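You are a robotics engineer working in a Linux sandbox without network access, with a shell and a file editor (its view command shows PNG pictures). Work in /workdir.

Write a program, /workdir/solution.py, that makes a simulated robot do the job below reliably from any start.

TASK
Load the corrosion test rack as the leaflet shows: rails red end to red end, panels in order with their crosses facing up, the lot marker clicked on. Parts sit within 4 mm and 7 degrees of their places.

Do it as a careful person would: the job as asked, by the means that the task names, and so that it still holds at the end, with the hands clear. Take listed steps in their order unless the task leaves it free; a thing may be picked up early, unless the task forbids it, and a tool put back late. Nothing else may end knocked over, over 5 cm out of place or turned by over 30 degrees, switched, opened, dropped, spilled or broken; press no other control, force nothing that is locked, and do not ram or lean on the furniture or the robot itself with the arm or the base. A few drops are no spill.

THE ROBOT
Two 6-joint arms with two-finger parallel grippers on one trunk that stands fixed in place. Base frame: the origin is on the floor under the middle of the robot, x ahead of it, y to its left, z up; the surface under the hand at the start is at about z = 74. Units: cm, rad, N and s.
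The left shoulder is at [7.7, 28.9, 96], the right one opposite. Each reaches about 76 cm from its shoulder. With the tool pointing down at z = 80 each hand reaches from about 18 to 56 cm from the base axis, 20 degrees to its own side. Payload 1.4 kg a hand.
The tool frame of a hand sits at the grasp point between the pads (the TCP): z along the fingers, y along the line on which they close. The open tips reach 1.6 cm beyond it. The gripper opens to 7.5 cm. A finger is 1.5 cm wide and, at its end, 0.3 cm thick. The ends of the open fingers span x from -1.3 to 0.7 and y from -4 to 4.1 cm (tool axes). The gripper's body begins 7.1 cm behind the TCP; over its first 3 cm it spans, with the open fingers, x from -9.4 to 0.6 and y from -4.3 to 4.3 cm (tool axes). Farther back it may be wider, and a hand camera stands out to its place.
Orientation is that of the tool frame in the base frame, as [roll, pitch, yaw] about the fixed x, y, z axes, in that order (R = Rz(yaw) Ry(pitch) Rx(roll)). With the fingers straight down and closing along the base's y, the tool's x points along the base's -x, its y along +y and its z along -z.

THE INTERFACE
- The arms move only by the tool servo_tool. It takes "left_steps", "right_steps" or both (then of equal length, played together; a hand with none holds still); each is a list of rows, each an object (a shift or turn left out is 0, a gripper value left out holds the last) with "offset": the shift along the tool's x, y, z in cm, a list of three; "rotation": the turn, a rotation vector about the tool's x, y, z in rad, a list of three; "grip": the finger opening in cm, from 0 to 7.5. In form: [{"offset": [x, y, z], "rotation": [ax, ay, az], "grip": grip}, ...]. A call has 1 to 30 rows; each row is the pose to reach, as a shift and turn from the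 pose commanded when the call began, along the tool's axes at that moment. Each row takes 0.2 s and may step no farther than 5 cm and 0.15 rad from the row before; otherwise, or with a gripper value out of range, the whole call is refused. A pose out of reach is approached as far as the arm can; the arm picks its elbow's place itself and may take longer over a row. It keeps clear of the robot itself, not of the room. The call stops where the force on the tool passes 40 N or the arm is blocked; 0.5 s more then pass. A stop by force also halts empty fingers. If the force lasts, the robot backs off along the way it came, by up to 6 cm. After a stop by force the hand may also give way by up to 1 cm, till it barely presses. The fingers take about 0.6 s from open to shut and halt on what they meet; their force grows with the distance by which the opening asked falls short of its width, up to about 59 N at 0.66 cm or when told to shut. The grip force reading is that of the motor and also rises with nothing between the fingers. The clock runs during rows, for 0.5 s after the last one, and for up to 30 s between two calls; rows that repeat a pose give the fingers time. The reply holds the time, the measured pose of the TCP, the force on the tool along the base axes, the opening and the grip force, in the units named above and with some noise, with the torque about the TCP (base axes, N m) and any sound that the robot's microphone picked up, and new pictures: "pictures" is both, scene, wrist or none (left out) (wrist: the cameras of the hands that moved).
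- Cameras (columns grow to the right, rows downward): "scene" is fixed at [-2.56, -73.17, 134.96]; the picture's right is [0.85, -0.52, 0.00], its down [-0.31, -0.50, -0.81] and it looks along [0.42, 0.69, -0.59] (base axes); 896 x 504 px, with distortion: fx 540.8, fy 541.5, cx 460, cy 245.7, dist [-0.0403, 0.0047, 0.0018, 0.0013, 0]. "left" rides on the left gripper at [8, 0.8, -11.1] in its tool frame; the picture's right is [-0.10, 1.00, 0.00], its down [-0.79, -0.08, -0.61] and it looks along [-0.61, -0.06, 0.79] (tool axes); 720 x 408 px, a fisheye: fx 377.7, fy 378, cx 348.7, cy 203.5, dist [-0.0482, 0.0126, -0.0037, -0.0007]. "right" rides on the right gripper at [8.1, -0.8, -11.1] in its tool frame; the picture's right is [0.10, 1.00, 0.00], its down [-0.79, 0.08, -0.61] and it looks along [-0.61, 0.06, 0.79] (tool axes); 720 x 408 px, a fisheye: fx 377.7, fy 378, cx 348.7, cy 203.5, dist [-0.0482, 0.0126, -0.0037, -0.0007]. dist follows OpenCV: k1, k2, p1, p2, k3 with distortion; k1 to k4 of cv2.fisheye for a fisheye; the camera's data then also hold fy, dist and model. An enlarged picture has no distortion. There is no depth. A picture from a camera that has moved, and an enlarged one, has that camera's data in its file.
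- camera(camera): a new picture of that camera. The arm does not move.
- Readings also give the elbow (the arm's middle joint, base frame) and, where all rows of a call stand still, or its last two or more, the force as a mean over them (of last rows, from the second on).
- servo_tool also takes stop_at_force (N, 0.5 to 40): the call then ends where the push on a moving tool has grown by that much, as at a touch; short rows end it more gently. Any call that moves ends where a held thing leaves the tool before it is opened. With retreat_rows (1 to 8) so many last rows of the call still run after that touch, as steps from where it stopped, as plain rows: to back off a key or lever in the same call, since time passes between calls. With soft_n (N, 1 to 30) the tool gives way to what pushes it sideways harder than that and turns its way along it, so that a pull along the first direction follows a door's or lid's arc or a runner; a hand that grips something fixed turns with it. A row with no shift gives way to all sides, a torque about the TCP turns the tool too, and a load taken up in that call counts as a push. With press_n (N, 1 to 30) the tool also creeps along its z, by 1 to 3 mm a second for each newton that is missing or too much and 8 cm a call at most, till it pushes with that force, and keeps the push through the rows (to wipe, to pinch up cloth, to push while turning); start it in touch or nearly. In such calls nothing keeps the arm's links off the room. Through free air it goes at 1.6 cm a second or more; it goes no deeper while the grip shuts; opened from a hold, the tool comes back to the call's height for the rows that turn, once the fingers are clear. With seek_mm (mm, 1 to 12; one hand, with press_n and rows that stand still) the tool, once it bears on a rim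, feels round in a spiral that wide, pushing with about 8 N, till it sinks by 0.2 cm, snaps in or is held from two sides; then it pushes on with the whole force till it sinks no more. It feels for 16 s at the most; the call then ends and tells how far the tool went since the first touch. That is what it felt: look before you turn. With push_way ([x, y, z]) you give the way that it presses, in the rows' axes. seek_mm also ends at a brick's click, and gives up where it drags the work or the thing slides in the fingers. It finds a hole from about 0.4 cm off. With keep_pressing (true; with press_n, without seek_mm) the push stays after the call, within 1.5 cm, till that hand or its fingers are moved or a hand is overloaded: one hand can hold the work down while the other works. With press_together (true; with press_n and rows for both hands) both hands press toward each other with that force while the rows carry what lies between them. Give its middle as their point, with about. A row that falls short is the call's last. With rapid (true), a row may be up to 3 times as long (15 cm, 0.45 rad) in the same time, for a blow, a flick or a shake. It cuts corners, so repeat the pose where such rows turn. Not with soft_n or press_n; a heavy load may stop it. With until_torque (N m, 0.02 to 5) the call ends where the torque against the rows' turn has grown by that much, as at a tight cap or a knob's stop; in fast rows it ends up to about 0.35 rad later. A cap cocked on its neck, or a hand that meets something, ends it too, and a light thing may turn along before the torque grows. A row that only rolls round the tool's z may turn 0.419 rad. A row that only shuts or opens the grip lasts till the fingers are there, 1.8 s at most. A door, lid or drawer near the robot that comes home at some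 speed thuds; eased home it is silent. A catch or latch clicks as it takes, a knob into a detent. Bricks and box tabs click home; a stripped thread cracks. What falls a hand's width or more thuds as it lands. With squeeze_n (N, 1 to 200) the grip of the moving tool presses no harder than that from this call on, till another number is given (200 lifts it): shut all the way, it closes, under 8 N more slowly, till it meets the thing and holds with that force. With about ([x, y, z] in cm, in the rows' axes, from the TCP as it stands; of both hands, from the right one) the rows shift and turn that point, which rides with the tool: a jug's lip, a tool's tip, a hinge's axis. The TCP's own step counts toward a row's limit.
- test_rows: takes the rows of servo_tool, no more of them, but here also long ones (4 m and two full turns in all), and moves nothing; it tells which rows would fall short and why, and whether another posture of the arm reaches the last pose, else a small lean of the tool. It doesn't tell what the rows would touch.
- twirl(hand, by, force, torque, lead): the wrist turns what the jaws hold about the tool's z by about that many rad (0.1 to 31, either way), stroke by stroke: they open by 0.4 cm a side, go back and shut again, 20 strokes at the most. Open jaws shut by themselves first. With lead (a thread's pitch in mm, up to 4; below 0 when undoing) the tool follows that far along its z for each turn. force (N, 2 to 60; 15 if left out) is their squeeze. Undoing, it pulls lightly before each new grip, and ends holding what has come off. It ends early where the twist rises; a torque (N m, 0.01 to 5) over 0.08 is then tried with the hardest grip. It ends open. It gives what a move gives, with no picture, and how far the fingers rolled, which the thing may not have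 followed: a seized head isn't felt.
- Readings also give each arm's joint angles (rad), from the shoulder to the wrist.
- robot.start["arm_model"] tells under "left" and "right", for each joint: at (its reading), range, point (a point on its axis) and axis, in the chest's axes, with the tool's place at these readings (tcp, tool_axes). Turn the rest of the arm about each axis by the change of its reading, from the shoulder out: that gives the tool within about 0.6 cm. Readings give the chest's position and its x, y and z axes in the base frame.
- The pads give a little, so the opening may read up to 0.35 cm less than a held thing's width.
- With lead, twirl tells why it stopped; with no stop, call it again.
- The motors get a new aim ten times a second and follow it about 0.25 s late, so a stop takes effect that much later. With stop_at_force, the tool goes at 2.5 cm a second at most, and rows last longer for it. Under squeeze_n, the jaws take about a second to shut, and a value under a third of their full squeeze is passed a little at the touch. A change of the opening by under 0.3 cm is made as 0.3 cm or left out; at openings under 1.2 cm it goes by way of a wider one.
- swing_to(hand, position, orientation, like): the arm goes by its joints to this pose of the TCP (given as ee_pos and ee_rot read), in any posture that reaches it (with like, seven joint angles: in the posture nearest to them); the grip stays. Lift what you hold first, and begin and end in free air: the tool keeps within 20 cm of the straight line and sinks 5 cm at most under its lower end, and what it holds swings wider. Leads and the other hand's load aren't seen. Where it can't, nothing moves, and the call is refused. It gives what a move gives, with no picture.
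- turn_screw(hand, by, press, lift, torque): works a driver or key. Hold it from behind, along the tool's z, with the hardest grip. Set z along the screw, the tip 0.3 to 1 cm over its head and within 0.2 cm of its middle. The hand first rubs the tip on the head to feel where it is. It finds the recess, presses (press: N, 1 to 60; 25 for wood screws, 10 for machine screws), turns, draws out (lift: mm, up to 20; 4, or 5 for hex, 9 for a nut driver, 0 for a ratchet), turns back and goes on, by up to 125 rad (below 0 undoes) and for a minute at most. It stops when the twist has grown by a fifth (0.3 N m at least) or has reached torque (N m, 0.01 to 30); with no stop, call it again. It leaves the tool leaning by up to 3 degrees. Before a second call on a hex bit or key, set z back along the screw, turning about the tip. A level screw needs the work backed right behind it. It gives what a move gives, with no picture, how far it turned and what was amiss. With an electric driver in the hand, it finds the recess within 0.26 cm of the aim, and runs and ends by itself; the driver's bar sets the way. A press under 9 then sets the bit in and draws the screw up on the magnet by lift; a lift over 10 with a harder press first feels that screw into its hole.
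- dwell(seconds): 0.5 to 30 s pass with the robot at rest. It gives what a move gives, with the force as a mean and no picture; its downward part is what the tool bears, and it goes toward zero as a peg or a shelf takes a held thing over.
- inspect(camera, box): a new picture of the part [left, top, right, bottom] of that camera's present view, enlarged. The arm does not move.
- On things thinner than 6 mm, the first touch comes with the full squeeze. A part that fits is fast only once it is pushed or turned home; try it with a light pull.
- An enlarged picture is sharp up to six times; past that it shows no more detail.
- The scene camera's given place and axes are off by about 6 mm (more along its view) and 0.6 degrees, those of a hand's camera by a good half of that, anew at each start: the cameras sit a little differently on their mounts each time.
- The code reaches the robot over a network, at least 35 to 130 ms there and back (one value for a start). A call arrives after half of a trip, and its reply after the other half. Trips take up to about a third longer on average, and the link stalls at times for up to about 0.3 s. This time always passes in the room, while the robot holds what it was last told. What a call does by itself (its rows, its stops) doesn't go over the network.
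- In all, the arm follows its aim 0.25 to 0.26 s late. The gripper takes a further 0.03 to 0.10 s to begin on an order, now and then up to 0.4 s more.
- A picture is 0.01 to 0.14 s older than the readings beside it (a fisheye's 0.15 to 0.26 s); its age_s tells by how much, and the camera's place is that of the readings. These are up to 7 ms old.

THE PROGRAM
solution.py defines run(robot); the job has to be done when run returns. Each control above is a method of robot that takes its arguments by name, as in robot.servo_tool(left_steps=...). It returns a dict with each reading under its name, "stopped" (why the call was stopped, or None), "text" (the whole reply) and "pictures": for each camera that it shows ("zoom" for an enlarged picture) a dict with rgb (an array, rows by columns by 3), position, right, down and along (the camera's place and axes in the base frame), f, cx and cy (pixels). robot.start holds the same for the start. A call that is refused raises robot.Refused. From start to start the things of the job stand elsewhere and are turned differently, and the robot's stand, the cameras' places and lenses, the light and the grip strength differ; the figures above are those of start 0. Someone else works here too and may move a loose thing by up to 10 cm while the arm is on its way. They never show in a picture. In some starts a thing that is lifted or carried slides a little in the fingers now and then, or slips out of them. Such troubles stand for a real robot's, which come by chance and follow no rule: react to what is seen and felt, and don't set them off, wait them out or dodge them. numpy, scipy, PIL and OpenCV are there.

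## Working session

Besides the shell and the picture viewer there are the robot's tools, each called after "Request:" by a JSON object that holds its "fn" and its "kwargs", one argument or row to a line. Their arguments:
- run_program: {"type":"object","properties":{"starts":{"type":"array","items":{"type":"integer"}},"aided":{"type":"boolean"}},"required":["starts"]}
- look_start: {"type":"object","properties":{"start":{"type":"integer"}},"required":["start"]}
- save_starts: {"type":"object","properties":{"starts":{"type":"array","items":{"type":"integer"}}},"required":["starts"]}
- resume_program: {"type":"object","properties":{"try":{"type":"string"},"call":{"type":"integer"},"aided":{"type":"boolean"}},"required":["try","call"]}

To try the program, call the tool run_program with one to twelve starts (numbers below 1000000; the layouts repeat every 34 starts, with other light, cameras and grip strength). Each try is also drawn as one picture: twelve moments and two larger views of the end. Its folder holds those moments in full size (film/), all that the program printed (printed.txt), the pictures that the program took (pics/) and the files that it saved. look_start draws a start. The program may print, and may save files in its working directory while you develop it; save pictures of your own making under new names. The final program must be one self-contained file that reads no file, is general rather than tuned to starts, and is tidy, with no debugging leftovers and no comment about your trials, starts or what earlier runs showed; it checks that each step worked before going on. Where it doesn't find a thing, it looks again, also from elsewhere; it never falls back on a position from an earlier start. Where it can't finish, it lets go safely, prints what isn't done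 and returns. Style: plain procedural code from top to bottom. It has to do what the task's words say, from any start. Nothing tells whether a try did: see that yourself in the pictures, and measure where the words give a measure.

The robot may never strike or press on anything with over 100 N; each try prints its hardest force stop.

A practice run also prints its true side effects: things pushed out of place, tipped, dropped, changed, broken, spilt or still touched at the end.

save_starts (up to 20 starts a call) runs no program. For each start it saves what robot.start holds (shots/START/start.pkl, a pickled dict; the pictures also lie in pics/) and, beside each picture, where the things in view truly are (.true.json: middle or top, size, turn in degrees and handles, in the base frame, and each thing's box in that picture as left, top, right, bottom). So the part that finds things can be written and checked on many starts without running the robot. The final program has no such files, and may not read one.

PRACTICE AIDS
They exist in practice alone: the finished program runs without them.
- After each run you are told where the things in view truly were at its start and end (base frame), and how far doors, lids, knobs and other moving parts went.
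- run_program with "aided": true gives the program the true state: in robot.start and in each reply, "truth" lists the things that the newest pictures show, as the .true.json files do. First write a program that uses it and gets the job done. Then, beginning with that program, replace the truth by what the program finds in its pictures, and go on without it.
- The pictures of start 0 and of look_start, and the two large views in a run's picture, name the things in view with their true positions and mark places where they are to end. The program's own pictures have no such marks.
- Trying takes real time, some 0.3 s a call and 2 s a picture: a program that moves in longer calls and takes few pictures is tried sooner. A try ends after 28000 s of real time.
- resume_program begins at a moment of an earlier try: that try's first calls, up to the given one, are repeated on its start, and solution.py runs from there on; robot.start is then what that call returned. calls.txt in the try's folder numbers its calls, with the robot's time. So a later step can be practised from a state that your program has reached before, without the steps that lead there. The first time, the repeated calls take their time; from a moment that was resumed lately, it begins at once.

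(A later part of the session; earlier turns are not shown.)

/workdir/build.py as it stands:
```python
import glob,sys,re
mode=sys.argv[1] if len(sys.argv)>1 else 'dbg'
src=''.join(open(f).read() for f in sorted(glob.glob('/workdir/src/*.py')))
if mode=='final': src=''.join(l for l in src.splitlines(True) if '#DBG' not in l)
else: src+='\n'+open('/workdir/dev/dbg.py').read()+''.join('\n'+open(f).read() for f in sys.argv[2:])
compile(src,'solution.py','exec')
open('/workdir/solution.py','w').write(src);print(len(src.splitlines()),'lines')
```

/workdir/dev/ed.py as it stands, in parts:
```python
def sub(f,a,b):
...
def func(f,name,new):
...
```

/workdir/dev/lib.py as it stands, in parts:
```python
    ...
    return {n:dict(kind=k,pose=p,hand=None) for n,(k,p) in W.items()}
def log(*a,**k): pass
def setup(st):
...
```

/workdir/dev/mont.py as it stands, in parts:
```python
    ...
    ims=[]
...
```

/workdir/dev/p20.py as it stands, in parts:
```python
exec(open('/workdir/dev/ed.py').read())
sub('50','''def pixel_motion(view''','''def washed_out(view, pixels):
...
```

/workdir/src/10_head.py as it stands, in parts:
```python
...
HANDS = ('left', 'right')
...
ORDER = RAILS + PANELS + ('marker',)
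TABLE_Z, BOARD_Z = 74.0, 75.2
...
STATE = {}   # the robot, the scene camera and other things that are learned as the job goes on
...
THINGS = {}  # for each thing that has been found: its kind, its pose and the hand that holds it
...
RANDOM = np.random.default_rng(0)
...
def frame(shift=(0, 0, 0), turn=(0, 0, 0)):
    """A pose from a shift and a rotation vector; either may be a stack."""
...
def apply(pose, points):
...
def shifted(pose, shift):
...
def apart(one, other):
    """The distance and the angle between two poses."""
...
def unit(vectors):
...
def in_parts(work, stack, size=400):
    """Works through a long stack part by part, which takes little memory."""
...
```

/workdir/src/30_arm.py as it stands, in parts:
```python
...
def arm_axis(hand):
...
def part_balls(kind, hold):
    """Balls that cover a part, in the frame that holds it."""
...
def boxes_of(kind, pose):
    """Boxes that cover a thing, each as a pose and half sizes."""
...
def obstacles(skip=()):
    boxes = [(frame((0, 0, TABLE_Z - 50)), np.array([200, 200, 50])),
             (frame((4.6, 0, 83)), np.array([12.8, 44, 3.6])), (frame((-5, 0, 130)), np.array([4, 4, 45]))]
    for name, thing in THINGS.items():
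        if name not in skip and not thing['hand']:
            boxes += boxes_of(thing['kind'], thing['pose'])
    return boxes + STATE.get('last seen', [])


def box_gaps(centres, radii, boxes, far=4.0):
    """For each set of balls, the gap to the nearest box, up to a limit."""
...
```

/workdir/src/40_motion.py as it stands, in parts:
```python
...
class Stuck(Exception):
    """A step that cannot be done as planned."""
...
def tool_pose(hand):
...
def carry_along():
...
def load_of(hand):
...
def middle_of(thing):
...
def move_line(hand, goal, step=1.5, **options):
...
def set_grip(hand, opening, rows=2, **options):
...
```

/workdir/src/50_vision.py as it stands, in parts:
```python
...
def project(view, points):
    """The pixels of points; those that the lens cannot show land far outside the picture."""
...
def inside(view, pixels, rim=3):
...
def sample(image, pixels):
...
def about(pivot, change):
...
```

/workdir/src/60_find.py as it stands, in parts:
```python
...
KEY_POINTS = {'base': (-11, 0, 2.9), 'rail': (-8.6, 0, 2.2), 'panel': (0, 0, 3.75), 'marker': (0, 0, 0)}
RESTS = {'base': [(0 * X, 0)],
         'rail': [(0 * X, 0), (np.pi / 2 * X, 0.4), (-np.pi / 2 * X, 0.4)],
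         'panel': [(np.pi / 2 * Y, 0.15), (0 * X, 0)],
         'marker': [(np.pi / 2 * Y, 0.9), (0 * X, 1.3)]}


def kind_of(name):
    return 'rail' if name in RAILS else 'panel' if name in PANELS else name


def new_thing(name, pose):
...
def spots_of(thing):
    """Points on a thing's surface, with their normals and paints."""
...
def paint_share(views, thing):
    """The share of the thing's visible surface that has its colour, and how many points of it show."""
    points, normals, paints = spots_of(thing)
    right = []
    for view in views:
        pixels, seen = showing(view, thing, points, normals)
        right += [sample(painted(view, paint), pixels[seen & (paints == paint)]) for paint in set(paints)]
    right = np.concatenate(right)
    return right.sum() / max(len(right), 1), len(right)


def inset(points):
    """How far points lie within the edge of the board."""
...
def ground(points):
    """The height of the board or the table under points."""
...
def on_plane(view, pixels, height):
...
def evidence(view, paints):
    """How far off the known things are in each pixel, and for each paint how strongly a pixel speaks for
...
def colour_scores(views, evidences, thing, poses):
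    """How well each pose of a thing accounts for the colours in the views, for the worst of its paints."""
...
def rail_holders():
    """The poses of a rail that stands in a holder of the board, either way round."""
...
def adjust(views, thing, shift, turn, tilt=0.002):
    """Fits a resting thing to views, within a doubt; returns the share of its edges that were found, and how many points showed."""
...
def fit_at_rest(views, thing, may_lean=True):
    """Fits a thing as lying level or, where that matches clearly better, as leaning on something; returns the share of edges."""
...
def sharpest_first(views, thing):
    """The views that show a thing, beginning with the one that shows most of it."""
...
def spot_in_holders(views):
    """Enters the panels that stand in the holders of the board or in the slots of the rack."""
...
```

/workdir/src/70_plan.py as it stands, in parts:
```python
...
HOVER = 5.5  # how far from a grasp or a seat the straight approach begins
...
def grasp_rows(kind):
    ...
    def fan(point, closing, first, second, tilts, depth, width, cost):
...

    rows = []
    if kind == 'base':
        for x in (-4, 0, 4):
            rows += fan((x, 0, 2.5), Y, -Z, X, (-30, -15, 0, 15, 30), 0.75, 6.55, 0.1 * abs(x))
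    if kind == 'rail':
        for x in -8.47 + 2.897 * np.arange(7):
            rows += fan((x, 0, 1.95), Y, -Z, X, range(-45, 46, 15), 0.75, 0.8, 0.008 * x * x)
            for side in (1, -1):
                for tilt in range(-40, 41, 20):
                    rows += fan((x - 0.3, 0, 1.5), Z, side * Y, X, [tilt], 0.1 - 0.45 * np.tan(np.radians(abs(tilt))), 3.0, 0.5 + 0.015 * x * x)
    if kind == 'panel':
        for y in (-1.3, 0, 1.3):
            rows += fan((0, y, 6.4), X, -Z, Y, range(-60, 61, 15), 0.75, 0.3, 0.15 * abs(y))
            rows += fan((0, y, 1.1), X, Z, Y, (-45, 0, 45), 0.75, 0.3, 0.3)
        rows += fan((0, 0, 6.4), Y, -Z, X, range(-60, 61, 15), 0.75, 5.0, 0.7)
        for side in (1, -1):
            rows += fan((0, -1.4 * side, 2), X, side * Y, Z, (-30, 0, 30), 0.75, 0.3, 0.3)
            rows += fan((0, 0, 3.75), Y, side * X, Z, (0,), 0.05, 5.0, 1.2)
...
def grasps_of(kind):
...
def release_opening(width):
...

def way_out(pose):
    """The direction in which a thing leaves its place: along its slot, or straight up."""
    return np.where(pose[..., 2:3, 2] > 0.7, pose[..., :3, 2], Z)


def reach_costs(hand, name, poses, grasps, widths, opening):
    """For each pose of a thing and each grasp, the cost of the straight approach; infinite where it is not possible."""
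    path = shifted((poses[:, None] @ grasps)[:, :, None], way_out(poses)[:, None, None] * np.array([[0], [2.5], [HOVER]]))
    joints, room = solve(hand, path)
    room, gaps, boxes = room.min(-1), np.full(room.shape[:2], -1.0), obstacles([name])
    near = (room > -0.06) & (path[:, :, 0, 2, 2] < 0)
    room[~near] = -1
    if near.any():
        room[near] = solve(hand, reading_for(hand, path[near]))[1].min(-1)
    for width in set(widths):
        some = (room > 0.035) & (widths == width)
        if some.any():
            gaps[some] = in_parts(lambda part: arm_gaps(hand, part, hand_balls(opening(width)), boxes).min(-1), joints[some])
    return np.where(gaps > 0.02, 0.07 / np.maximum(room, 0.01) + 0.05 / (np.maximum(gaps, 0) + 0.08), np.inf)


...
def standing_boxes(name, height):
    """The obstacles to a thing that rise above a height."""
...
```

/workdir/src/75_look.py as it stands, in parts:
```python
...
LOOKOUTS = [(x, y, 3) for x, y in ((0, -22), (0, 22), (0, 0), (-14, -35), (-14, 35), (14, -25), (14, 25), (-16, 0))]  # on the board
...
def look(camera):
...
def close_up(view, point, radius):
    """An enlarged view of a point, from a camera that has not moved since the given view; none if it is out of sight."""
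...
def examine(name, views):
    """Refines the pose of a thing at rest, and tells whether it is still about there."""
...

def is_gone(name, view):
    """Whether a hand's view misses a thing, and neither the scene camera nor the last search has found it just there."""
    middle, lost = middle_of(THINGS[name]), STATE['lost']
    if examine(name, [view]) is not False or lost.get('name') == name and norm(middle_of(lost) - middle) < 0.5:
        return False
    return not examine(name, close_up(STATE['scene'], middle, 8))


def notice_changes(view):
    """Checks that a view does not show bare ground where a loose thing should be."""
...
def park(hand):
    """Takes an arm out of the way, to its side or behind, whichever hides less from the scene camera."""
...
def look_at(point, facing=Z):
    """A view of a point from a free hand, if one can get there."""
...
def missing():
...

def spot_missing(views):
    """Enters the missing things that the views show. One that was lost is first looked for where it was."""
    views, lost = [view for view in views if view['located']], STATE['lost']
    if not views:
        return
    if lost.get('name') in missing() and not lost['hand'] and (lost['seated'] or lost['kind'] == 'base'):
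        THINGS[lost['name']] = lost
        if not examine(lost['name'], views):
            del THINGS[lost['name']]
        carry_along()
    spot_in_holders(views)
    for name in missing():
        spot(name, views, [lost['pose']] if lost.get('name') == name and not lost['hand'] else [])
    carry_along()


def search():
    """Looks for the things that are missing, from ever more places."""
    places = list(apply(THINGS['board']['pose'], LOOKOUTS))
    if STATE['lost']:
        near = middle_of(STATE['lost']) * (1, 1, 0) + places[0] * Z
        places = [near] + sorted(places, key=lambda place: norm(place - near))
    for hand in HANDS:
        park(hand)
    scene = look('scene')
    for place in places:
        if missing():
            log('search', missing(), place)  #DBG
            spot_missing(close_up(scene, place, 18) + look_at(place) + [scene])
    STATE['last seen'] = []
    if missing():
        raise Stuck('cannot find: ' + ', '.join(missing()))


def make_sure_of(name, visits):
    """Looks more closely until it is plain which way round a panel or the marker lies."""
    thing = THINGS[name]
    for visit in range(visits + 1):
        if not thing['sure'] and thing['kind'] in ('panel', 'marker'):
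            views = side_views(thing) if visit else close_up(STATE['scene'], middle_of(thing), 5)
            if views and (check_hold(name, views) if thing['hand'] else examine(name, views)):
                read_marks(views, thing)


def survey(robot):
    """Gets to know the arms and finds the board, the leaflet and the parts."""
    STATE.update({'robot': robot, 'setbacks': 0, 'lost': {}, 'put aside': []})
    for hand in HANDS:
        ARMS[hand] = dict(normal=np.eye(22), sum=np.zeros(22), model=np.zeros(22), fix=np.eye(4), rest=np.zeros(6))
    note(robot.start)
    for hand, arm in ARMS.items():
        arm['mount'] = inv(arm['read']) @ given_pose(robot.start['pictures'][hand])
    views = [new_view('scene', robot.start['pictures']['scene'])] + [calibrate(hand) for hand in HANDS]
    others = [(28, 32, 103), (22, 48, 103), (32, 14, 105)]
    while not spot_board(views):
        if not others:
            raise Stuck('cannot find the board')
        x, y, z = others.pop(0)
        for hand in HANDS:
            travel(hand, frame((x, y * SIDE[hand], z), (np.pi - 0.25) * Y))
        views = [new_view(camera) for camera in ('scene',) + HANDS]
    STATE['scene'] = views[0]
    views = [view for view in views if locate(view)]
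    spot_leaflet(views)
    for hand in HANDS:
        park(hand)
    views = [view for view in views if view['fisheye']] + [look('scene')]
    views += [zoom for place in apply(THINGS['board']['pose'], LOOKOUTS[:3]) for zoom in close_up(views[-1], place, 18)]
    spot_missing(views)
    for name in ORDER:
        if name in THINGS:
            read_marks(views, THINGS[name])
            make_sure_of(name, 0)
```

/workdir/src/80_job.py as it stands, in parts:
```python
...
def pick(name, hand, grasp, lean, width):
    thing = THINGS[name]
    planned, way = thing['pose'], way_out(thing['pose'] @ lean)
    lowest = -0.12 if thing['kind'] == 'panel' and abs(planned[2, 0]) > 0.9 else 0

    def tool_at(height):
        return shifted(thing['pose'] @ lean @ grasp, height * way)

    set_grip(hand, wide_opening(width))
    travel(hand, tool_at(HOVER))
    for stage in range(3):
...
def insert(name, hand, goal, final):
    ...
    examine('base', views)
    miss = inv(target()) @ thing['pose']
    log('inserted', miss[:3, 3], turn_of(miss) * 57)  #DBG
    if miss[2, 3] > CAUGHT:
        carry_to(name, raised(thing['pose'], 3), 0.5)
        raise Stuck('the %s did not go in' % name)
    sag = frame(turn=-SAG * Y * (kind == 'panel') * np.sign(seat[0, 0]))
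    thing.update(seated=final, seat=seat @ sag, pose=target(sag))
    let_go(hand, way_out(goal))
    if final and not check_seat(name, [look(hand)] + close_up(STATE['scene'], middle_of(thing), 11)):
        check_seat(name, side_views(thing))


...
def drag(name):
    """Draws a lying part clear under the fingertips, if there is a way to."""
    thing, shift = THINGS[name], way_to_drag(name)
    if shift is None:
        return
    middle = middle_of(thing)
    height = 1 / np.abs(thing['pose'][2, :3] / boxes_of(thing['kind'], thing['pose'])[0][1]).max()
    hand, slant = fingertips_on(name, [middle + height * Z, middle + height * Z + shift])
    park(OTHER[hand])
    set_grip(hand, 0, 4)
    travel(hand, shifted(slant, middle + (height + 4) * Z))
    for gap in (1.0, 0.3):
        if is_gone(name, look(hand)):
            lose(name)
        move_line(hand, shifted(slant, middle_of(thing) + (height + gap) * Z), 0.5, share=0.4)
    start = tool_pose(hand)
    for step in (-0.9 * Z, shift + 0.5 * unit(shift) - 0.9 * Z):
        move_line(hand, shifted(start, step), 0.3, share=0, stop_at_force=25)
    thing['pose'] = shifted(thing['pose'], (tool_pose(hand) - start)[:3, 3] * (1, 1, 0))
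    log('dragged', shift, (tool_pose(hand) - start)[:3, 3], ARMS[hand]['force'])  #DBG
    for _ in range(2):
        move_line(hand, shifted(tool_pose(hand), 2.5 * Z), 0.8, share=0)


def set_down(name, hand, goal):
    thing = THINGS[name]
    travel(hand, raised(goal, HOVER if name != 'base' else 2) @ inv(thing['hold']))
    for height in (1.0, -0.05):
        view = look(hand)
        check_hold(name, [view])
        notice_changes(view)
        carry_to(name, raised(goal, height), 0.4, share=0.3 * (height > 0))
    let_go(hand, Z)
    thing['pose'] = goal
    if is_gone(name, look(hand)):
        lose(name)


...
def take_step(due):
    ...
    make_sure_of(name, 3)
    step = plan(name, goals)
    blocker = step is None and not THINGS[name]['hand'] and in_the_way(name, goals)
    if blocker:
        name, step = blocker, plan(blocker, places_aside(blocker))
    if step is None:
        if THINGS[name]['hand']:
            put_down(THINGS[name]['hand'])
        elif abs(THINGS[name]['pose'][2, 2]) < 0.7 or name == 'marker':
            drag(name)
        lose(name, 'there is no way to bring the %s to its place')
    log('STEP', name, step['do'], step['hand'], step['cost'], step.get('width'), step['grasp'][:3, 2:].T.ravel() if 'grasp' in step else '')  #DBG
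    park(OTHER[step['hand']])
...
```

View /workdir/my/m.png

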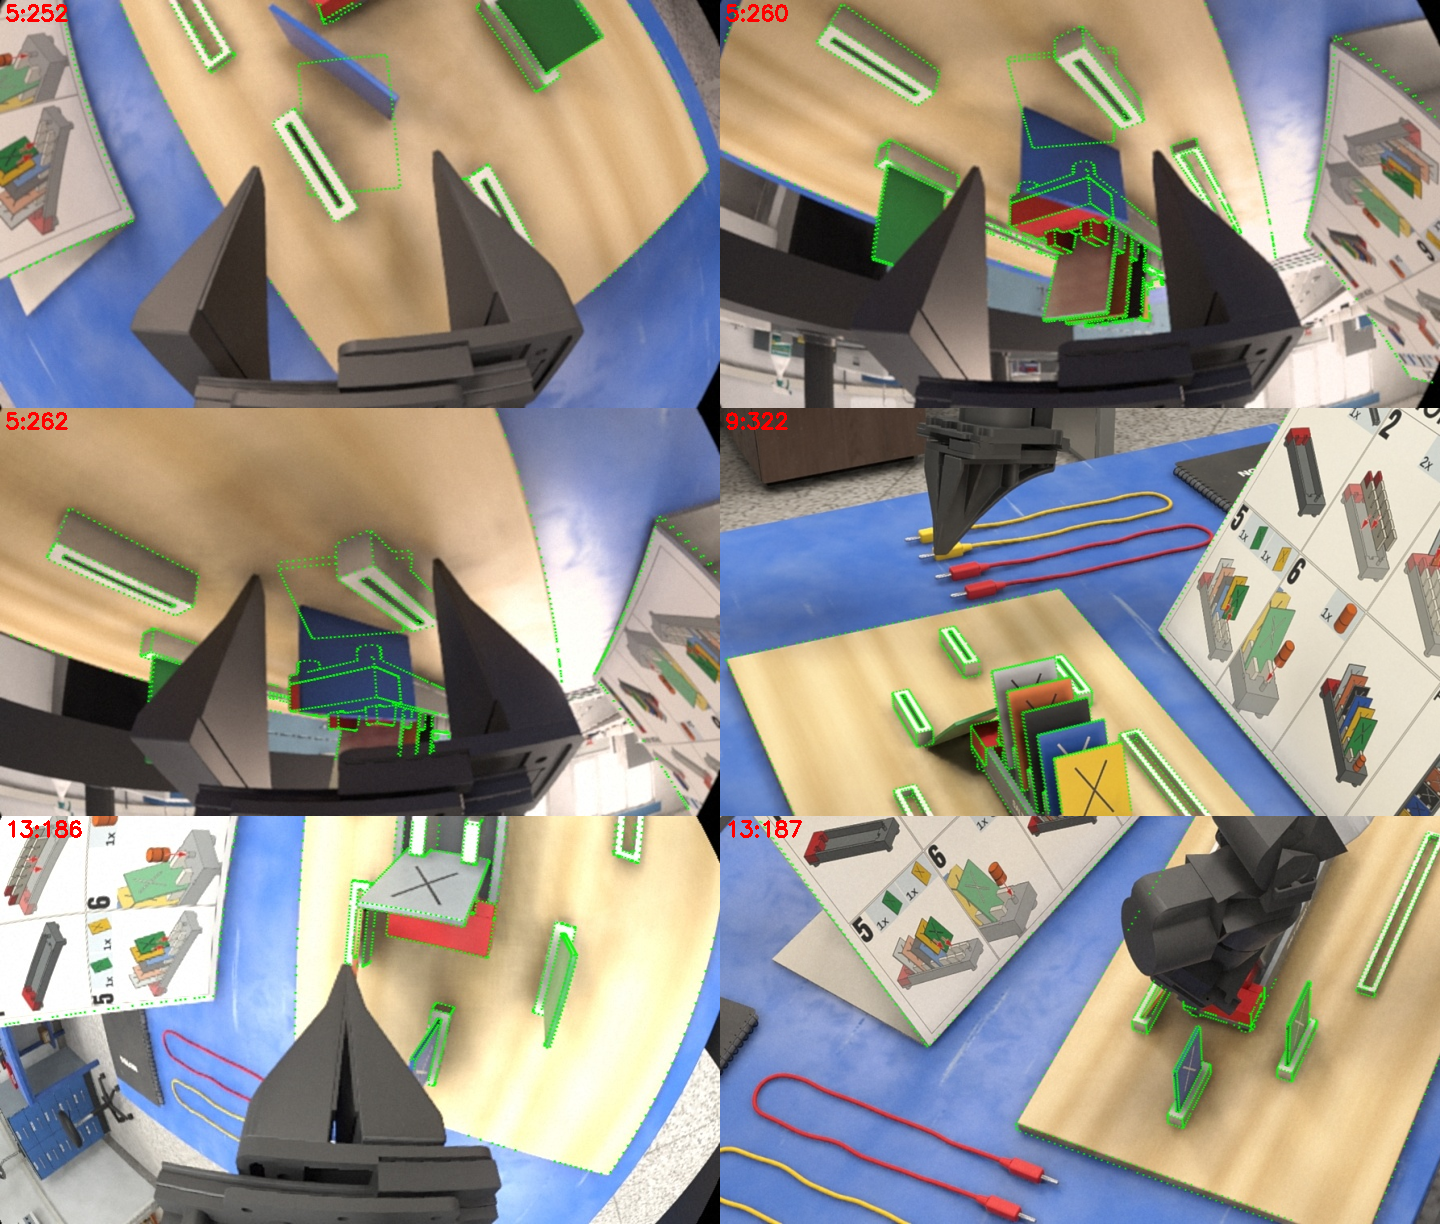

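```bash
cd /workdir && grep -E "STEP|SETBACK|DROP|dragged|guess|snap|closing" runs/031_start5/log.txt | sed 's/ cpu.*//' | cut -c1-130 | awk '/snap/{n=$3;next}{print "s" n, $0}' | awk '$2>15 && $2<260' | head -40; echo; grep -E "STEP|SETBACK|DROP|dragged|guess|snap|closing" runs/031_start9/log.txt | sed 's/ cpu.*//' | cut -c1-130 | awk '/snap/{n=$3;next}{print "s" n, $0}' | sed -n '/DROP yellow/,/cannot find/p' | head -50
```

```text
s4   20.1    guess base [42.9  -9.63 75.2 ] [-0.  0.  1.] edges 0.79 colours 0.99
s4   20.1    guess base [42.9  -9.63 75.21] [-0.  0.  1.] edges 0.79 colours 0.99
s4   20.1    guess base [42.9  -9.63 75.21] [-0.  0.  1.] edges 0.79 colours 0.99
s4   20.1    guess first rail [ 36.26 -11.84  75.19] [-0.  0.  1.] edges 0.82 colours 0.87
s4   20.1    guess first rail [52.46 -9.3  75.21] [0. 0. 1.] edges 0.78 colours 0.89
s4   20.1    guess first rail [ 36.26 -11.84  75.18] [-0.  0.  1.] edges 0.82 colours 0.87
s4   20.1    guess second rail [52.46 -9.3  75.21] [0. 0. 1.] edges 0.78 colours 0.9
s4   20.1    guess second rail [51.46 -6.98 75.6 ] [1.   0.03 0.  ] edges 0.57 colours 0.84
s4   20.1    guess second rail [54.69 -8.01 75.59] [-1.   -0.06 -0.  ] edges 0.38 colours 0.73
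s4   20.1    guess marker [ 30.39 -35.6   76.1 ] [0.17 0.98 0.  ] edges 0.72 colours 1.0
s4   20.1    guess marker [ 30.39 -35.6   76.1 ] [-0.17 -0.98 -0.  ] edges 0.72 colours 1.0
s4   20.1    guess marker [ 29.96 -35.85  76.48] [-0.  0.  1.] edges 0.42 colours 0.8
s5   20.1 STEP first rail pick right 1.77 0.8 [-0.26 -0.   -0.97 -5.39  0.    2.64]
s8   70.4 closing first rail [-0.14 -0.1  -0.12  0.24  0.2  -0.15]
s9   75.5 STEP first rail place right 1.69 None 
s9   84.1 DROP first rail 13.17
s9   84.1 SETBACK the first rail is not where it was
s12  101.4    guess first rail [36.09 -9.34 75.6 ] [ 0.56 -0.83  0.  ] edges 0.46 colours 0.89
s12  101.4    guess first rail [ 37.09 -12.27  75.6 ] [-0.55  0.83 -0.  ] edges 0.44 colours 0.63
s12  101.4    guess first rail [ 36.5  -10.95  75.21] [0. 0. 1.] edges 0.25 colours 0.64
s12  101.4    guess first rail [56.41 37.8  74.29] [ 0.82 -0.55  0.13] edges 0.83 colours 0.2
s12  101.4    guess first rail [52.44 -9.32 75.21] [0. 0. 1.] edges 0.8 colours 0.92
s12  101.4    guess first rail [55.45 33.09 74.  ] [0. 0. 1.] edges 0.42 colours 0.2
s12  101.4    guess first rail [56.72 33.12 74.01] [0. 0. 1.] edges 0.45 colours 0.21
s12  101.4    guess first rail [56.34 39.78 74.41] [-0.98  0.2   0.  ] edges 0.35 colours 0.3
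s14  107.1    guess first rail [37.32 -9.22 76.89] [ 0.48 -0.75 -0.46] edges 0.48 colours 0.91
s14  107.1    guess first rail [ 36.57 -11.21  75.2 ] [-0.  0.  1.] edges 0.24 colours 0.77
s14  107.1    guess first rail [ 37.06 -12.29  75.6 ] [-0.55  0.83 -0.  ] edges 0.4 colours 0.62
s14  107.1    guess first rail [ 22.71 -14.93  74.  ] [-0.  0.  1.] edges 0.2 colours 0.15
s14  107.1    guess first rail [ 21.55 -14.96  74.  ] [ 0. -0.  1.] edges 0.21 colours 0.3
s14  107.1    guess first rail [56.25 37.81 74.09] [ 0.79 -0.57  0.23] edges 0.88 colours 0.4
s14  107.1    guess first rail [52.44 -9.31 75.21] [0. 0. 1.] edges 0.78 colours 0.9
s14  107.1    guess first rail [57.94 32.96 74.  ] [0. 0. 1.] edges 0.48 colours 0.32
s16  114.7    guess first rail [37.06 -9.63 77.15] [ 0.48 -0.78 -0.4 ] edges 0.64 colours 0.89
s16  114.7    guess first rail [ 35.68 -10.88  75.2 ] [0. 0. 1.] edges 0.32 colours 0.53
s16  114.7    guess first rail [ 37.08 -12.41  75.7 ] [-0.38  0.52  0.77] edges 0.47 colours 0.67
s16  114.7    guess first rail [ 37.1  -12.26  75.59] [-0.55  0.83 -0.  ] edges 0.44 colours 0.56
s16  114.7    guess first rail [37.04 -9.67 77.22] [ 0.48 -0.77 -0.42] edges 0.63 colours 0.87
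s16  114.7    guess first rail [60.26 39.73 74.47] [ 0.51 -0.81  0.29] edges 0.53 colours 0.0
s16  114.7    guess first rail [62.45 36.6  74.39] [-0.62  0.78 -0.  ] edges 0.35 colours 0.23

s196 1134.5 DROP yellow 8.68
s196 1134.5 SETBACK the yellow is not where it was
s199 1148.0    guess yellow [ 36.33 -32.68  76.73] [ 0.99 -0.03 -0.17] edges 0.82 colours 0.82
s199 1148.0    guess yellow [ 36.32 -32.73  75.35] [ 1.   -0.01  0.  ] edges 0.47 colours 0.94
s199 1148.0    guess yellow [ 37.44 -35.53  75.21] [-0. -0.  1.] edges 0.31 colours 0.81
s206 1159.1 STEP yellow pick right 6.92 5.0 [ 0.71  0.   -0.71 -0.5   0.    6.9 ]
s209 1175.3 closing yellow [-0.14 -0.04 -0.02 -0.11 -0.2   0.06]
s217 1199.1 STEP yellow rest right 5.47 None 
s226 1258.8 STEP yellow pick right 2.34 5.0 [ 0.    0.   -1.    0.    0.    7.11]
s227 1264.1 SETBACK the yellow lies otherwise than thought
s227 1264.1 STEP yellow pick left 6.83 0.3 [ 0.    0.87  0.5   0.   -2.01  1.65]
s229 1287.1 SETBACK the hand met something above the yellow
s229 1289.9 STEP yellow pick left 6.57 0.3 [ 0.    0.87  0.5   0.   -2.01  1.65]
s231 1297.3 SETBACK the hand met something above the yellow
s231 1300.1 STEP yellow pick left 6.83 0.3 [ 0.    0.87  0.5   0.   -2.01  1.65]
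s233 1307.5 SETBACK the hand met something above the yellow
s233 1310.3 STEP yellow pick left 7.59 0.3 [0.   0.71 0.71 0.   0.8  0.6 ]
s235 1320.3 SETBACK the hand met something above the yellow
s235 1323.2 STEP yellow pick left 7.14 0.3 [0.   0.71 0.71 0.   0.8  0.6 ]
s238 1336.1 closing yellow [-0.33 -0.21 -0.18  0.29 -0.84 -0.67]
s239 1340.7 STEP yellow hand over left 6.03 5.0 [ 0.    0.   -1.    0.    0.    7.11]
s243 1374.0 closing yellow [ 0.2  -0.03  0.08  0.23  0.23  0.49]
s244 1384.1 STEP yellow place right 0.54 None 
s253 1433.2 STEP green pick left 0.58 0.3 [ 0.    0.5  -0.87  0.   -0.35  7.01]
s256 1460.1 closing green [-0.09  0.06 -0.11 -0.1   0.09  0.04]
s257 1465.1 STEP green place left 0.29 None 
s257 1470.9 DROP green 14.93
s257 1470.9 SETBACK the green is not where it was
s260 1483.0    guess green [41.4   0.17 75.2 ] [-0.  0.  1.] edges 0.26 colours 0.37
s260 1483.0    guess green [39.11 -1.99 75.21] [ 0. -0.  1.] edges 0.25 colours 0.24
s260 1483.0    guess green [40.64 -1.31 75.2 ] [-0.  0.  1.] edges 0.3 colours 0.49
s262 1487.5    guess green [38.21 -1.5  75.2 ] [-0. -0.  1.] edges 0.23 colours 0.41
s262 1487.5    guess green [38.81  1.52 75.2 ] [ 0. -0.  1.] edges 0.21 colours 0.38
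s262 1487.5    guess green [ 52.44 -61.35  73.95] [ 0.01 -1.   -0.03] edges 0.66 colours 0.58
s262 1487.5    guess green [40.77 -5.2  75.35] [-0.21  0.98 -0.  ] edges 0.46 colours 0.38
s268 1503.5 SETBACK there is no way to bring the green to its place
s271 1522.5    guess green [ 52.38 -61.66  73.95] [ 0.04 -1.   -0.03] edges 0.25 colours 0.21
s271 1522.5    guess green [44.71  1.42 75.35] [-0.95  0.3  -0.  ] edges 0.27 colours 0.38
s273 1526.9    guess green [ 52.49 -61.38  73.95] [ 0.05 -1.   -0.03] edges 0.43 colours 0.22
s273 1526.9    guess green [44.71  1.42 75.35] [-0.95  0.3  -0.  ] edges 0.24 colours 0.37
s275 1534.2    guess green [ 52.78 -61.36  73.95] [ 0.02 -1.   -0.03] edges 0.37 colours 0.31
s275 1534.2    guess green [44.71  1.41 75.35] [-0.95  0.3  -0.  ] edges 0.24 colours 0.37
s275 1534.2    guess green [ 50.26 -61.32  74.  ] [0. 0. 1.] edges 0.19 colours 0.14
s277 1539.0    guess green [ 52.17 -61.66  75.03] [ 0.06 -0.98 -0.21] edges 0.42 colours 0.23
s277 1539.0    guess green [44.7   1.41 75.35] [-0.95  0.3  -0.  ] edges 0.27 colours 0.38
s279 1544.9    guess green [ 52.5  -61.38  73.95] [ 0.05 -1.   -0.03] edges 0.44 colours 0.22
s279 1544.9    guess green [44.67  2.1  75.35] [-0.96  0.27  0.  ] edges 0.24 colours 0.43
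s279 1544.9    guess green [42.27 -3.72 75.33] [-0.47  0.88 -0.  ] edges 0.5 colours 0.24
s281 1550.4    guess green [ 52.5  -61.38  73.95] [ 0.05 -1.   -0.03] edges 0.43 colours 0.22
s281 1550.4    guess green [44.44  2.21 75.56] [-0.97  0.22 -0.1 ] edges 0.42 colours 0.65
```

```bash
cd /workdir && grep -E "STEP|SETBACK|DROP|dragged|guess base|snap|closing|match base" runs/031_start5/log.txt | sed 's/ cpu.*//;s/colours.*\[/[/' | cut -c1-130 | awk '/snap/{n=$3;next}{print "s" n, $0}' | awk '$2>114 && $2<300' | head -30; ./sm 031 5:12 5:16 9:227 9:229
```

```text
s18  122.6 STEP first rail pick left 7.38 3.0 [-0.34  0.94  0.   -8.25 -1.43  1.5 ]
s20  149.7 SETBACK the first rail is not where it was
s29  191.9 STEP first rail pick left 6.69 3.0 [ 0.64 -0.77  0.   -1.2   1.33  1.5 ]
s31  211.2 SETBACK the first rail is not where it was
s40  248.7 STEP first rail pick left 7.09 3.0 [ 0.64 -0.77  0.   -1.2   1.33  1.5 ]
s43  280.1 closing first rail [ 0.13  0.01 -0.04 -2.01  0.18  1.68]
s44  285.0 STEP first rail hand over left 5.33 0.8 [-0.26 -0.   -0.97  6.2   0.    2.64]
```

View /workdir/my/m.png

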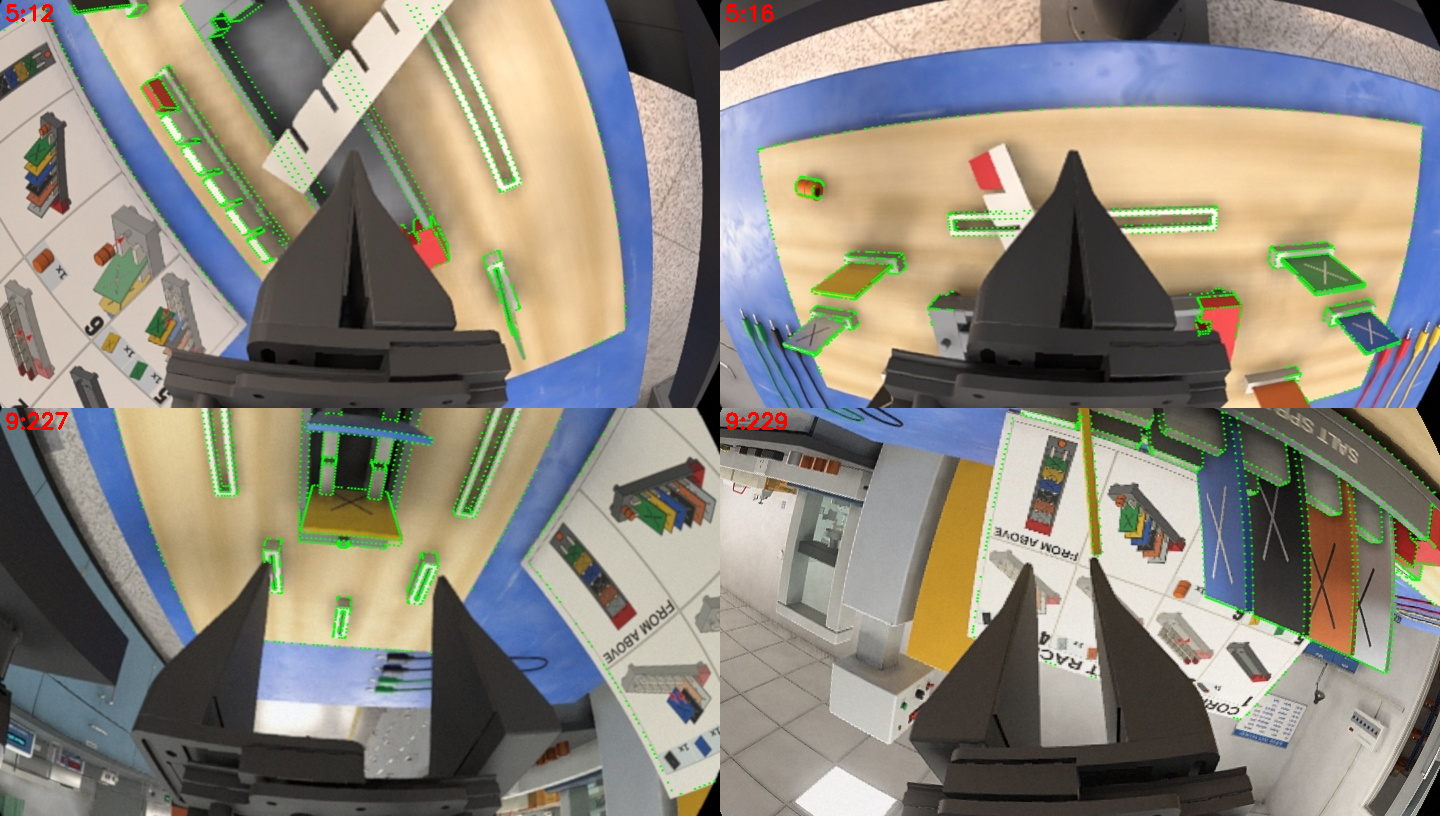

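```bash
cd /workdir && cp -r src dev/src_p20 && cat > dev/p21.py <<'EOF'
exec(open('/workdir/dev/ed.py').read())
# --- forgetting
func('40','lose','''
def forget(name):
    """Takes a thing out of the model; the arms still keep clear of where it was."""
    lost = THINGS.pop(name)
    group = [lost] + [thing for thing in THINGS.values() if thing['seated'] and name == 'base']
    STATE['last seen'] += [box for thing in group if not thing['hand'] for box in boxes_of(thing['kind'], thing['pose'])]
    carry_along()
    return lost


def lose(name, complaint='the %s is not where it was'):
    """Gives up a step because a thing is not where it should be; the search for it begins there."""
    STATE['lost'] = forget(name)
    raise Stuck(complaint % name)
''')
sub('30',"STATE.get('last seen', [])","STATE['last seen']")
sub('75',"'lost': {}, 'put aside': []}","'lost': {}, 'last seen': [], 'put aside': []}")
# --- guesses
func('60','guesses','''
def key_blobs(view, maps, thing):
    """The middles of the largest patches of a thing's telling colour that nothing else accounts for."""
    paints = spots_of(thing)[2]
    blobs = cv2.morphologyEx((maps['red' if 'red' in paints else paints[0]] > 0.9).astype(np.uint8), cv2.MORPH_OPEN, np.ones((3, 3)))
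    _, _, stats, middles = cv2.connectedComponentsWithStats(blobs)
    return middles[np.argsort(-stats[1:, 4])[:5] + 1]


def resting_guesses(views, evidences, thing):
    """Level poses of a thing that would account for those patches, the best first."""
    found = rail_holders() if thing['kind'] == 'rail' else []
    offsets = np.array([(0, 0, 0)] + [(r * np.cos(a), r * np.sin(a), 0) for r in (0.4, 1.0) for a in np.arange(5) * 1.257 + r])
    for view, maps in zip(views, evidences):
        for blob in key_blobs(view, maps, thing):
            for turn, height in RESTS[thing['kind']]:
                poses = frame(turn=np.radians(np.arange(0, 360, 3))[:, None] * Z) @ frame(height * Z, turn)
                keys = apply(poses, [KEY_POINTS[thing['kind']]])[:, 0]
                for floor in (BOARD_Z, TABLE_Z):
                    anchor = on_plane(view, [blob], floor + keys[0, 2])[0]
                    tries = (frame(anchor - keys + offsets[:, None]) @ poses).reshape(-1, 4, 4)
                    within = inset(apply(tries, [thing['shape']['points'].mean(0)]))[:, 0]
                    tries = tries[within > -0.8 if floor == BOARD_Z else within < 0]
                    if len(tries):
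                        tries = tries[np.argsort(-in_parts(lambda part: colour_scores([view], [maps], thing, part), tries))[:60]]
                        found.append(tries[colour_scores(views, evidences, thing, tries).argmax()])
    scores = colour_scores(views, evidences, thing, np.array(found)) if found else []
    return [found[k] for k in np.argsort(scores)[::-1] if scores[k] > 0.4]


def cover_scores(views, evidences, thing, poses, near):
    """How much of those patches each pose of a thing would cover, less what it would cover of other colours."""
    points, normals, paints = (values[::2] for values in spots_of(thing))
    places, normals, scores = apply(poses, points), normals @ np.swapaxes(poses[:, :3, :3], 1, 2), 0
    for view, maps in zip(views, evidences):
        pixels, rays = project(view, places), places - view['pose'][:3, 3]
        depth = norm(rays, axis=-1)
        areas = np.maximum(-(normals * rays).sum(-1), 0) * norm(near - view['pose'][:3, 3]) ** 2 / depth ** 3
        areas *= inside(view, pixels) & (sample(maps['depth'], pixels) > depth - 0.3)
        for paint in set(paints):
            scores += (areas * (2 * sample(maps[paint], pixels) - 1))[:, paints == paint].sum(1) / np.sqrt((paints == paint).sum() * len(paints))
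    return scores - 3 * np.maximum(ground(places) - places[..., 2], 0).mean(1)


def tumbled_guesses(views, evidences, thing, near):
    """Poses, at any tilt and height, in which a thing that has fallen near a place would account for those patches."""
    key, starts = frame(KEY_POINTS[thing['kind']]), []
    for view, maps in zip(views, evidences):
        for blob in key_blobs(view, maps, thing)[:3]:
            anchors = on_plane(view, np.tile(blob, (1500, 1)), TABLE_Z + RANDOM.uniform(0, 3, 1500) ** 2) + RANDOM.normal(size=(1500, 3)) * 0.5
            turns = Rotation.from_euler('xyz', RANDOM.uniform(-np.pi, np.pi, (1500, 3)) * (1, 0.12 if thing['kind'] == 'rail' else 0.5, 1))
            if norm(anchors - near, axis=1).min() < STRAY:
                starts.append(frame(anchors, turns.as_rotvec()))

    def ranked(tries):
        scores = in_parts(lambda part: cover_scores(views, evidences, thing, part @ inv(key), near), tries)
        return tries[np.argsort(-scores)], scores.max()

    found, swing = [], 0.1 if thing['kind'] == 'rail' else 0.3
    for tries, score in sorted(map(ranked, starts), key=lambda start: -start[1])[:4]:
        for noise in (1, 0.7, 0.5, 0.35, 0.25, 0.15):
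            changes = frame(RANDOM.normal(size=(600, 3)) * 0.7 * noise, RANDOM.normal(size=(600, 3)) * (0.3, swing, swing) * noise)
            tries, score = ranked(np.vstack([tries[:5], np.repeat(tries[:20], 30, 0) @ changes]))
        found.append((score, tries[0] @ inv(key)))
    log('   tumbled', [round(float(score), 2) for score, _ in found])  #DBG
    return [pose for score, pose in sorted(found, key=lambda result: -result[0]) if score > 0.05]
''')
sub('60','''def kind_of(name):''','''def kind_of(name):''')
sub('60','''         'marker': [(np.pi / 2 * Y, 0.9), (0 * X, 1.3)]}
''','''         'marker': [(np.pi / 2 * Y, 0.9), (0 * X, 1.3)]}
STRAY = 25  # how far a thing is likely to be from where it was lost
''')
func('60','spot','''
def worth_of(views, thing, edges, near):
    """How well a fitted thing agrees with the views; nothing where it cannot be so."""
    colours, count = paint_share(views, thing)
    colours *= min(1, count / 40)
    log('   guess', thing['name'], middle_of(thing), thing['pose'][2, :3], 'edges', edges, 'colours', colours)  #DBG
    taken = any(norm(middle_of(other) - middle_of(thing)) < 1 for other in THINGS.values() if other['kind'] == thing['kind'])
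    points = apply(thing['pose'], thing['shape']['points'])
    sunk = (points[:, 2] < ground(points) - 0.5).mean() > 0.06
    if edges < 0.5 or colours < 0.55 or taken or sunk:
        return 0
    return edges + colours / 2 - 0.3 * (near is not None and norm(middle_of(thing) - near) > STRAY)


def spot(name, views, least, near=None, hints=()):
    """Searches views for a thing that lies loose, and enters it if it is there. A thing that was lost near a place may also have tumbled."""
    model, tried, best = new_thing(name, None), [], (0, None)
    evidences = [evidence(view, set(spots_of(model)[2])) for view in views]
    for pose in [*hints, *resting_guesses(views, evidences, model)]:
        if len(tried) < (3 if best[0] > 1.1 else 8) and not any(apart(pose, other)[0] < 0.7 and apart(pose, other)[1] < 0.08 for other in tried):
            tried.append(pose)
            thing = new_thing(name, pose)
            useful = sharpest_first(views, thing)[:3]
            best = max(best, (worth_of(useful, thing, fit_at_rest(useful, thing, not best[1]), near), thing), key=lambda result: result[0])
    for pose in tumbled_guesses(views, evidences, model, near) if near is not None and name != 'base' and best[0] < 1.25 else ():
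        thing = new_thing(name, pose)
        useful = sharpest_first(views, thing)[:3]
        edges = [adjust(useful, thing, shift, shift / 4, shift / 4)[0] for shift in (0.4, 0.2)][-1]
        best = max(best, (worth_of(useful, thing, edges, near) - 0.05, thing), key=lambda result: result[0])
    if best[0] > least:
        THINGS[name] = best[1]
''')
sub('60',"    right = []\n    for view in views:","    right = [[]]\n    for view in views:")
func('75','spot_missing','''
def spot_missing(views, least=0.7):
    """Enters the missing things that the views show. One that was lost is first looked for where it was."""
    views, lost = [view for view in views if view['located']], STATE['lost']
    if not views:
        return
    if lost.get('name') in missing() and not lost['hand'] and (lost['seated'] or lost['kind'] == 'base'):
        THINGS[lost['name']] = lost
        if not examine(lost['name'], views):
            del THINGS[lost['name']]
        carry_along()
    spot_in_holders(views)
    for name in missing():
        spot(name, views, least, middle_of(lost) if lost else None, [lost['pose']] if lost.get('name') == name and not lost['hand'] else [])
        carry_along()
''')
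func('75','search','''
def search():
    """Looks for the things that are missing, from ever more places. The fewer the views, the better a match has to be."""
    places, lost = list(apply(THINGS['board']['pose'], LOOKOUTS)), STATE['lost']
    if lost:
        near = middle_of(lost) * (1, 1, 0) + places[0] * Z
        places = [near] + sorted(places, key=lambda place: norm(place - near))
    for hand in HANDS:
        park(hand)
        if not load_of(hand):
            set_grip(hand, 7.5)
    scene = look('scene')
    for place in places:
        views = close_up(scene, place, 16) if missing() else []
        if place is places[0] and lost.get('hand') and lost['name'] in missing():  # what falls may knock other things aside
            for name in [name for name in ('base',) + ORDER if name in THINGS and not THINGS[name]['seated'] and not THINGS[name]['hand']]:
                if examine(name, views) is False:
                    forget(name)
        for side, least in ((0, 1.1), (1.2, 1.0), (-1.2, 0.7)) if place is places[0] else ((0, 0.85),):
            if missing():
                log('search', missing(), place)  #DBG
                views += look_at(place, unit(Z + side * Y))
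                spot_missing(views + [scene], least)
    STATE['last seen'] = []
    if missing():
        raise Stuck('cannot find: ' + ', '.join(missing()))
''')
func('75','is_gone','''
def is_gone(name, view):
    """Whether a hand's view misses a thing. Glare can hide its edges, so the scene camera and the last search have a say."""
    thing, lost = THINGS[name], STATE['lost']
    if examine(name, [view]) is not False:
        return False
    found_again = lost.get('name') == name and norm(middle_of(lost) - middle_of(thing)) < 0.5
    return not (found_again and paint_share([view], thing)[0] > 0.6 or examine(name, close_up(STATE['scene'], middle_of(thing), 8)))
''')
# --- approach
func('70','way_out','''
def way_out(pose):
    """The direction in which a thing leaves its place: along its slot, or straight up."""
    return np.where(np.abs(pose[..., 2:3, 2]) > 0.7, pose[..., :3, 2] * np.sign(pose[..., 2:3, 2]), Z)


def way_off(pose, tool):
    """The direction in which open fingers come off a thing: its way out, as far as that runs between them."""
    across = (way_out(pose) * tool[..., :3, 1]).sum(-1, keepdims=True)
    return unit(way_out(pose) - across * tool[..., :3, 1] - np.abs(across) * tool[..., :3, 2])
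''')
sub('70','''    path = shifted((poses[:, None] @ grasps)[:, :, None], way_out(poses)[:, None, None] * np.array([[0], [2.5], [HOVER]]))
''','''    tools = poses[:, None] @ grasps
    path = shifted(tools[:, :, None], way_off(poses[:, None], tools)[:, :, None] * np.array([[0], [2.5], [HOVER]]))
''')
sub('70','''        for side in (1, -1):
            rows += fan((0, -1.4 * side, 2), X, side * Y, Z, (-30, 0, 30), 0.75, 0.3, 0.3)
''','''        rows += fan((0, 0, 1.1), Y, Z, X, (-30, -15, 0, 15, 30), 0.75, 5.0, 0.9)
        for side in (1, -1):
            for z in (2, 5.5):
                rows += fan((0, -1.4 * side, z), X, side * Y, Z, (-30, 0, 30), 0.75, 0.3, 0.3)
''')
func('80','let_go','''
def let_go(hand):
    thing = THINGS[load_of(hand)]
    way = way_off(thing['pose'], tool_pose(hand))
    set_grip(hand, release_opening(thing['width']), 4)
    thing['hand'] = None
    for height in (2.5, HOVER - 2.5):
        move_line(hand, shifted(tool_pose(hand), height * way), 0.8)
''')
sub('80',"    let_go(hand, way_out(goal))","    let_go(hand)")
sub('80',"    let_go(hand, Z)\n    thing['pose'] = goal","    let_go(hand)\n    thing['pose'] = goal")
sub('80',"    let_go(hand, Z)\n","    let_go(hand)\n")
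sub('80',"planned, way = thing['pose'], way_out(thing['pose'] @ lean)","planned, way = thing['pose'], way_off(thing['pose'] @ lean, thing['pose'] @ lean @ grasp)")
sub('80',"abs(THINGS[name]['pose'][2, 2]) < 0.7 or","abs(THINGS[name]['pose'][2, 2]) < 0.9 or")
func('70','way_to_drag','''
def laid_flat(thing, shifts):
    """The poses in which a part would lie on its broad side after each of the shifts."""
    middle, thin = middle_of(thing), {'panel': 0, 'rail': 1, 'marker': 0}[thing['kind']]
    up = thing['pose'][:3, thin] * np.sign(thing['pose'][2, thin] + 1e-9)
    flat = about(middle, np.append(-middle * Z, unit(np.cross(up, Z)) * np.arccos(min(up[2], 1)))) @ thing['pose']
    return shifted(flat, shifts + (ground(middle + shifts) + boxes_of(thing['kind'], flat)[0][1][thin])[:, None] * Z)


def way_to_drag(name):
    """A short, clear shift that takes a lying part to where the fingers can get at it, else one towards the arms, or None."""
    thing = THINGS[name]
    grasps, widths, _ = grasps_of(thing['kind'])
    balls, middle = part_balls(thing['kind'], thing['pose']), middle_of(thing)
    shifts = unit(RANDOM.normal(size=(400, 3)) * (1, 1, 0)) * RANDOM.uniform(1.5, 9, (400, 1))
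    sweep = balls[:, :3] + shifts[:, None, None] * np.linspace(0, 1, 16)[:, None, None]
    gaps = box_gaps(sweep, balls[:, 3], standing_boxes(name, balls[:, 2].min()))
    level_ground = (np.abs(inset(middle + shifts)) > 1.5) & (ground(middle + shifts) <= ground(middle))
    shifts = shifts[(gaps > min(gaps[0, 0] - 0.15, 0.2)).all(1) & level_ground][:80]
    if not len(shifts):
        return None
    poses = laid_flat(thing, shifts)
    costs = np.min([reach_costs(hand, name, poses, grasps, widths, wide_opening) for hand in HANDS], (0, 2))
    costs[box_gaps(apply(poses @ inv(thing['pose']), balls[:, :3]), balls[:, 3], standing_boxes(name, BOARD_Z + 0.3)) < 0.8] = np.inf
    costs = np.minimum(costs + 0.2 * norm(shifts, axis=1), np.min([norm(middle + shifts - arm_axis(hand), axis=1) for hand in HANDS], 0))
    return shifts[(costs + 2 * (ground(middle + shifts) < ground(middle)) + RANDOM.uniform(0, 1, len(shifts))).argmin()]
''')
EOF
python3 dev/p21.py && python3 build.py dbg && sed -i "s/^def log(\*a,\*\*k): pass/def log(*a,**k): pass\nSTATE['last seen']=[]/" dev/lib.py && for s in 5 9 13 1; do echo == $s; grep -E "search|snap|SETBACK|DROP" runs/031_start$s/log.txt | sed 's/ cpu.*//' | awk '/DROP/{printf "\n%s %s: ",$3,$4;k=0} /snap/{if(k++<9) printf "%s%s%s ",$3,substr($5,1,1),($4=="zoom"?"z":"")} /search/{if(k<9) printf "| "}'; echo; done
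```

```text
2329 lines
== 5
1s 2sz 3sz 4sz 5sz 6r 7r 8r 9r 
first rail: 10s | 11sz 12r | 13sz 14r | 15sz 16r | 17sz 18r 
second rail: 62s | 63sz 64r 65r 66r 67r 68r 69r 70r 
zinc 9.01: 82s | 83sz 84r 85sz 86r 87rz 88r 89rz 90r 
copper 3.31: 126s | 127sz 128l 129sz 130l 131lz 132l 133lz 134l 
black 13.75: 175s | 176sz 177r 178sz 179r 180r 181r 182r 183r 
blue 11.63: 197s | 198sz 199l | 200sz 201l | 202sz 203l | 204sz 205l 
== 9
1s 2sz 3sz 4sz 5r 6r 7r 8r 
first rail: 9s | 10sz 11r 12r 13r 14r 15r 16r 17r 
second rail: 30s | 31sz 32r 33r 34r 35r 36r 37r 38r 
zinc 13.0: 50s | 51sz 52r 53sz 54r 55r 56r 57r 
black 12.35: 58s | 59sz 60r 61r 62r 63r 64r 65r 66r 
copper 8.23: 90s | 91sz 92l 93sz 94r 95r 96r 97r 98r 
blue 9.6: 161s | 162sz 163l 164sz 165l 166l 167l 168l 169l 
yellow 8.68: 197s | 198sz 199r 200sz 201r 202rz 203r 204rz 205r 
green 14.93: 258s | 259sz 260l | 261sz 262l 263sz 264r 265r 266rz 
== 13
1s 2sz 3sz 4sz 5sz 6r 7r 8r 
marker 4.29: 9s | 10sz 11r 12sz 13r 14r 15r 16r 17r 
first rail: 23s | 24sz 25r 26r 27r 28r 29r 30r 31r 
second rail: 41s | 42sz 43r 44r 45r 46r 47r 48r 49r 
zinc 14.27: 62s | 63sz 64r 65sz 66r 67r 68r 69r 70r 
copper 9.45: 89s | 90sz 91r | 92sz 93l | 94sz 95r | 96sz 97r 
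== 1
1s 2sz 3sz 4sz 5sz 6r 7r 8r 
first rail: 9s | 10sz 11r 12s | 13sz 14r 15s | 16sz 17r 
```

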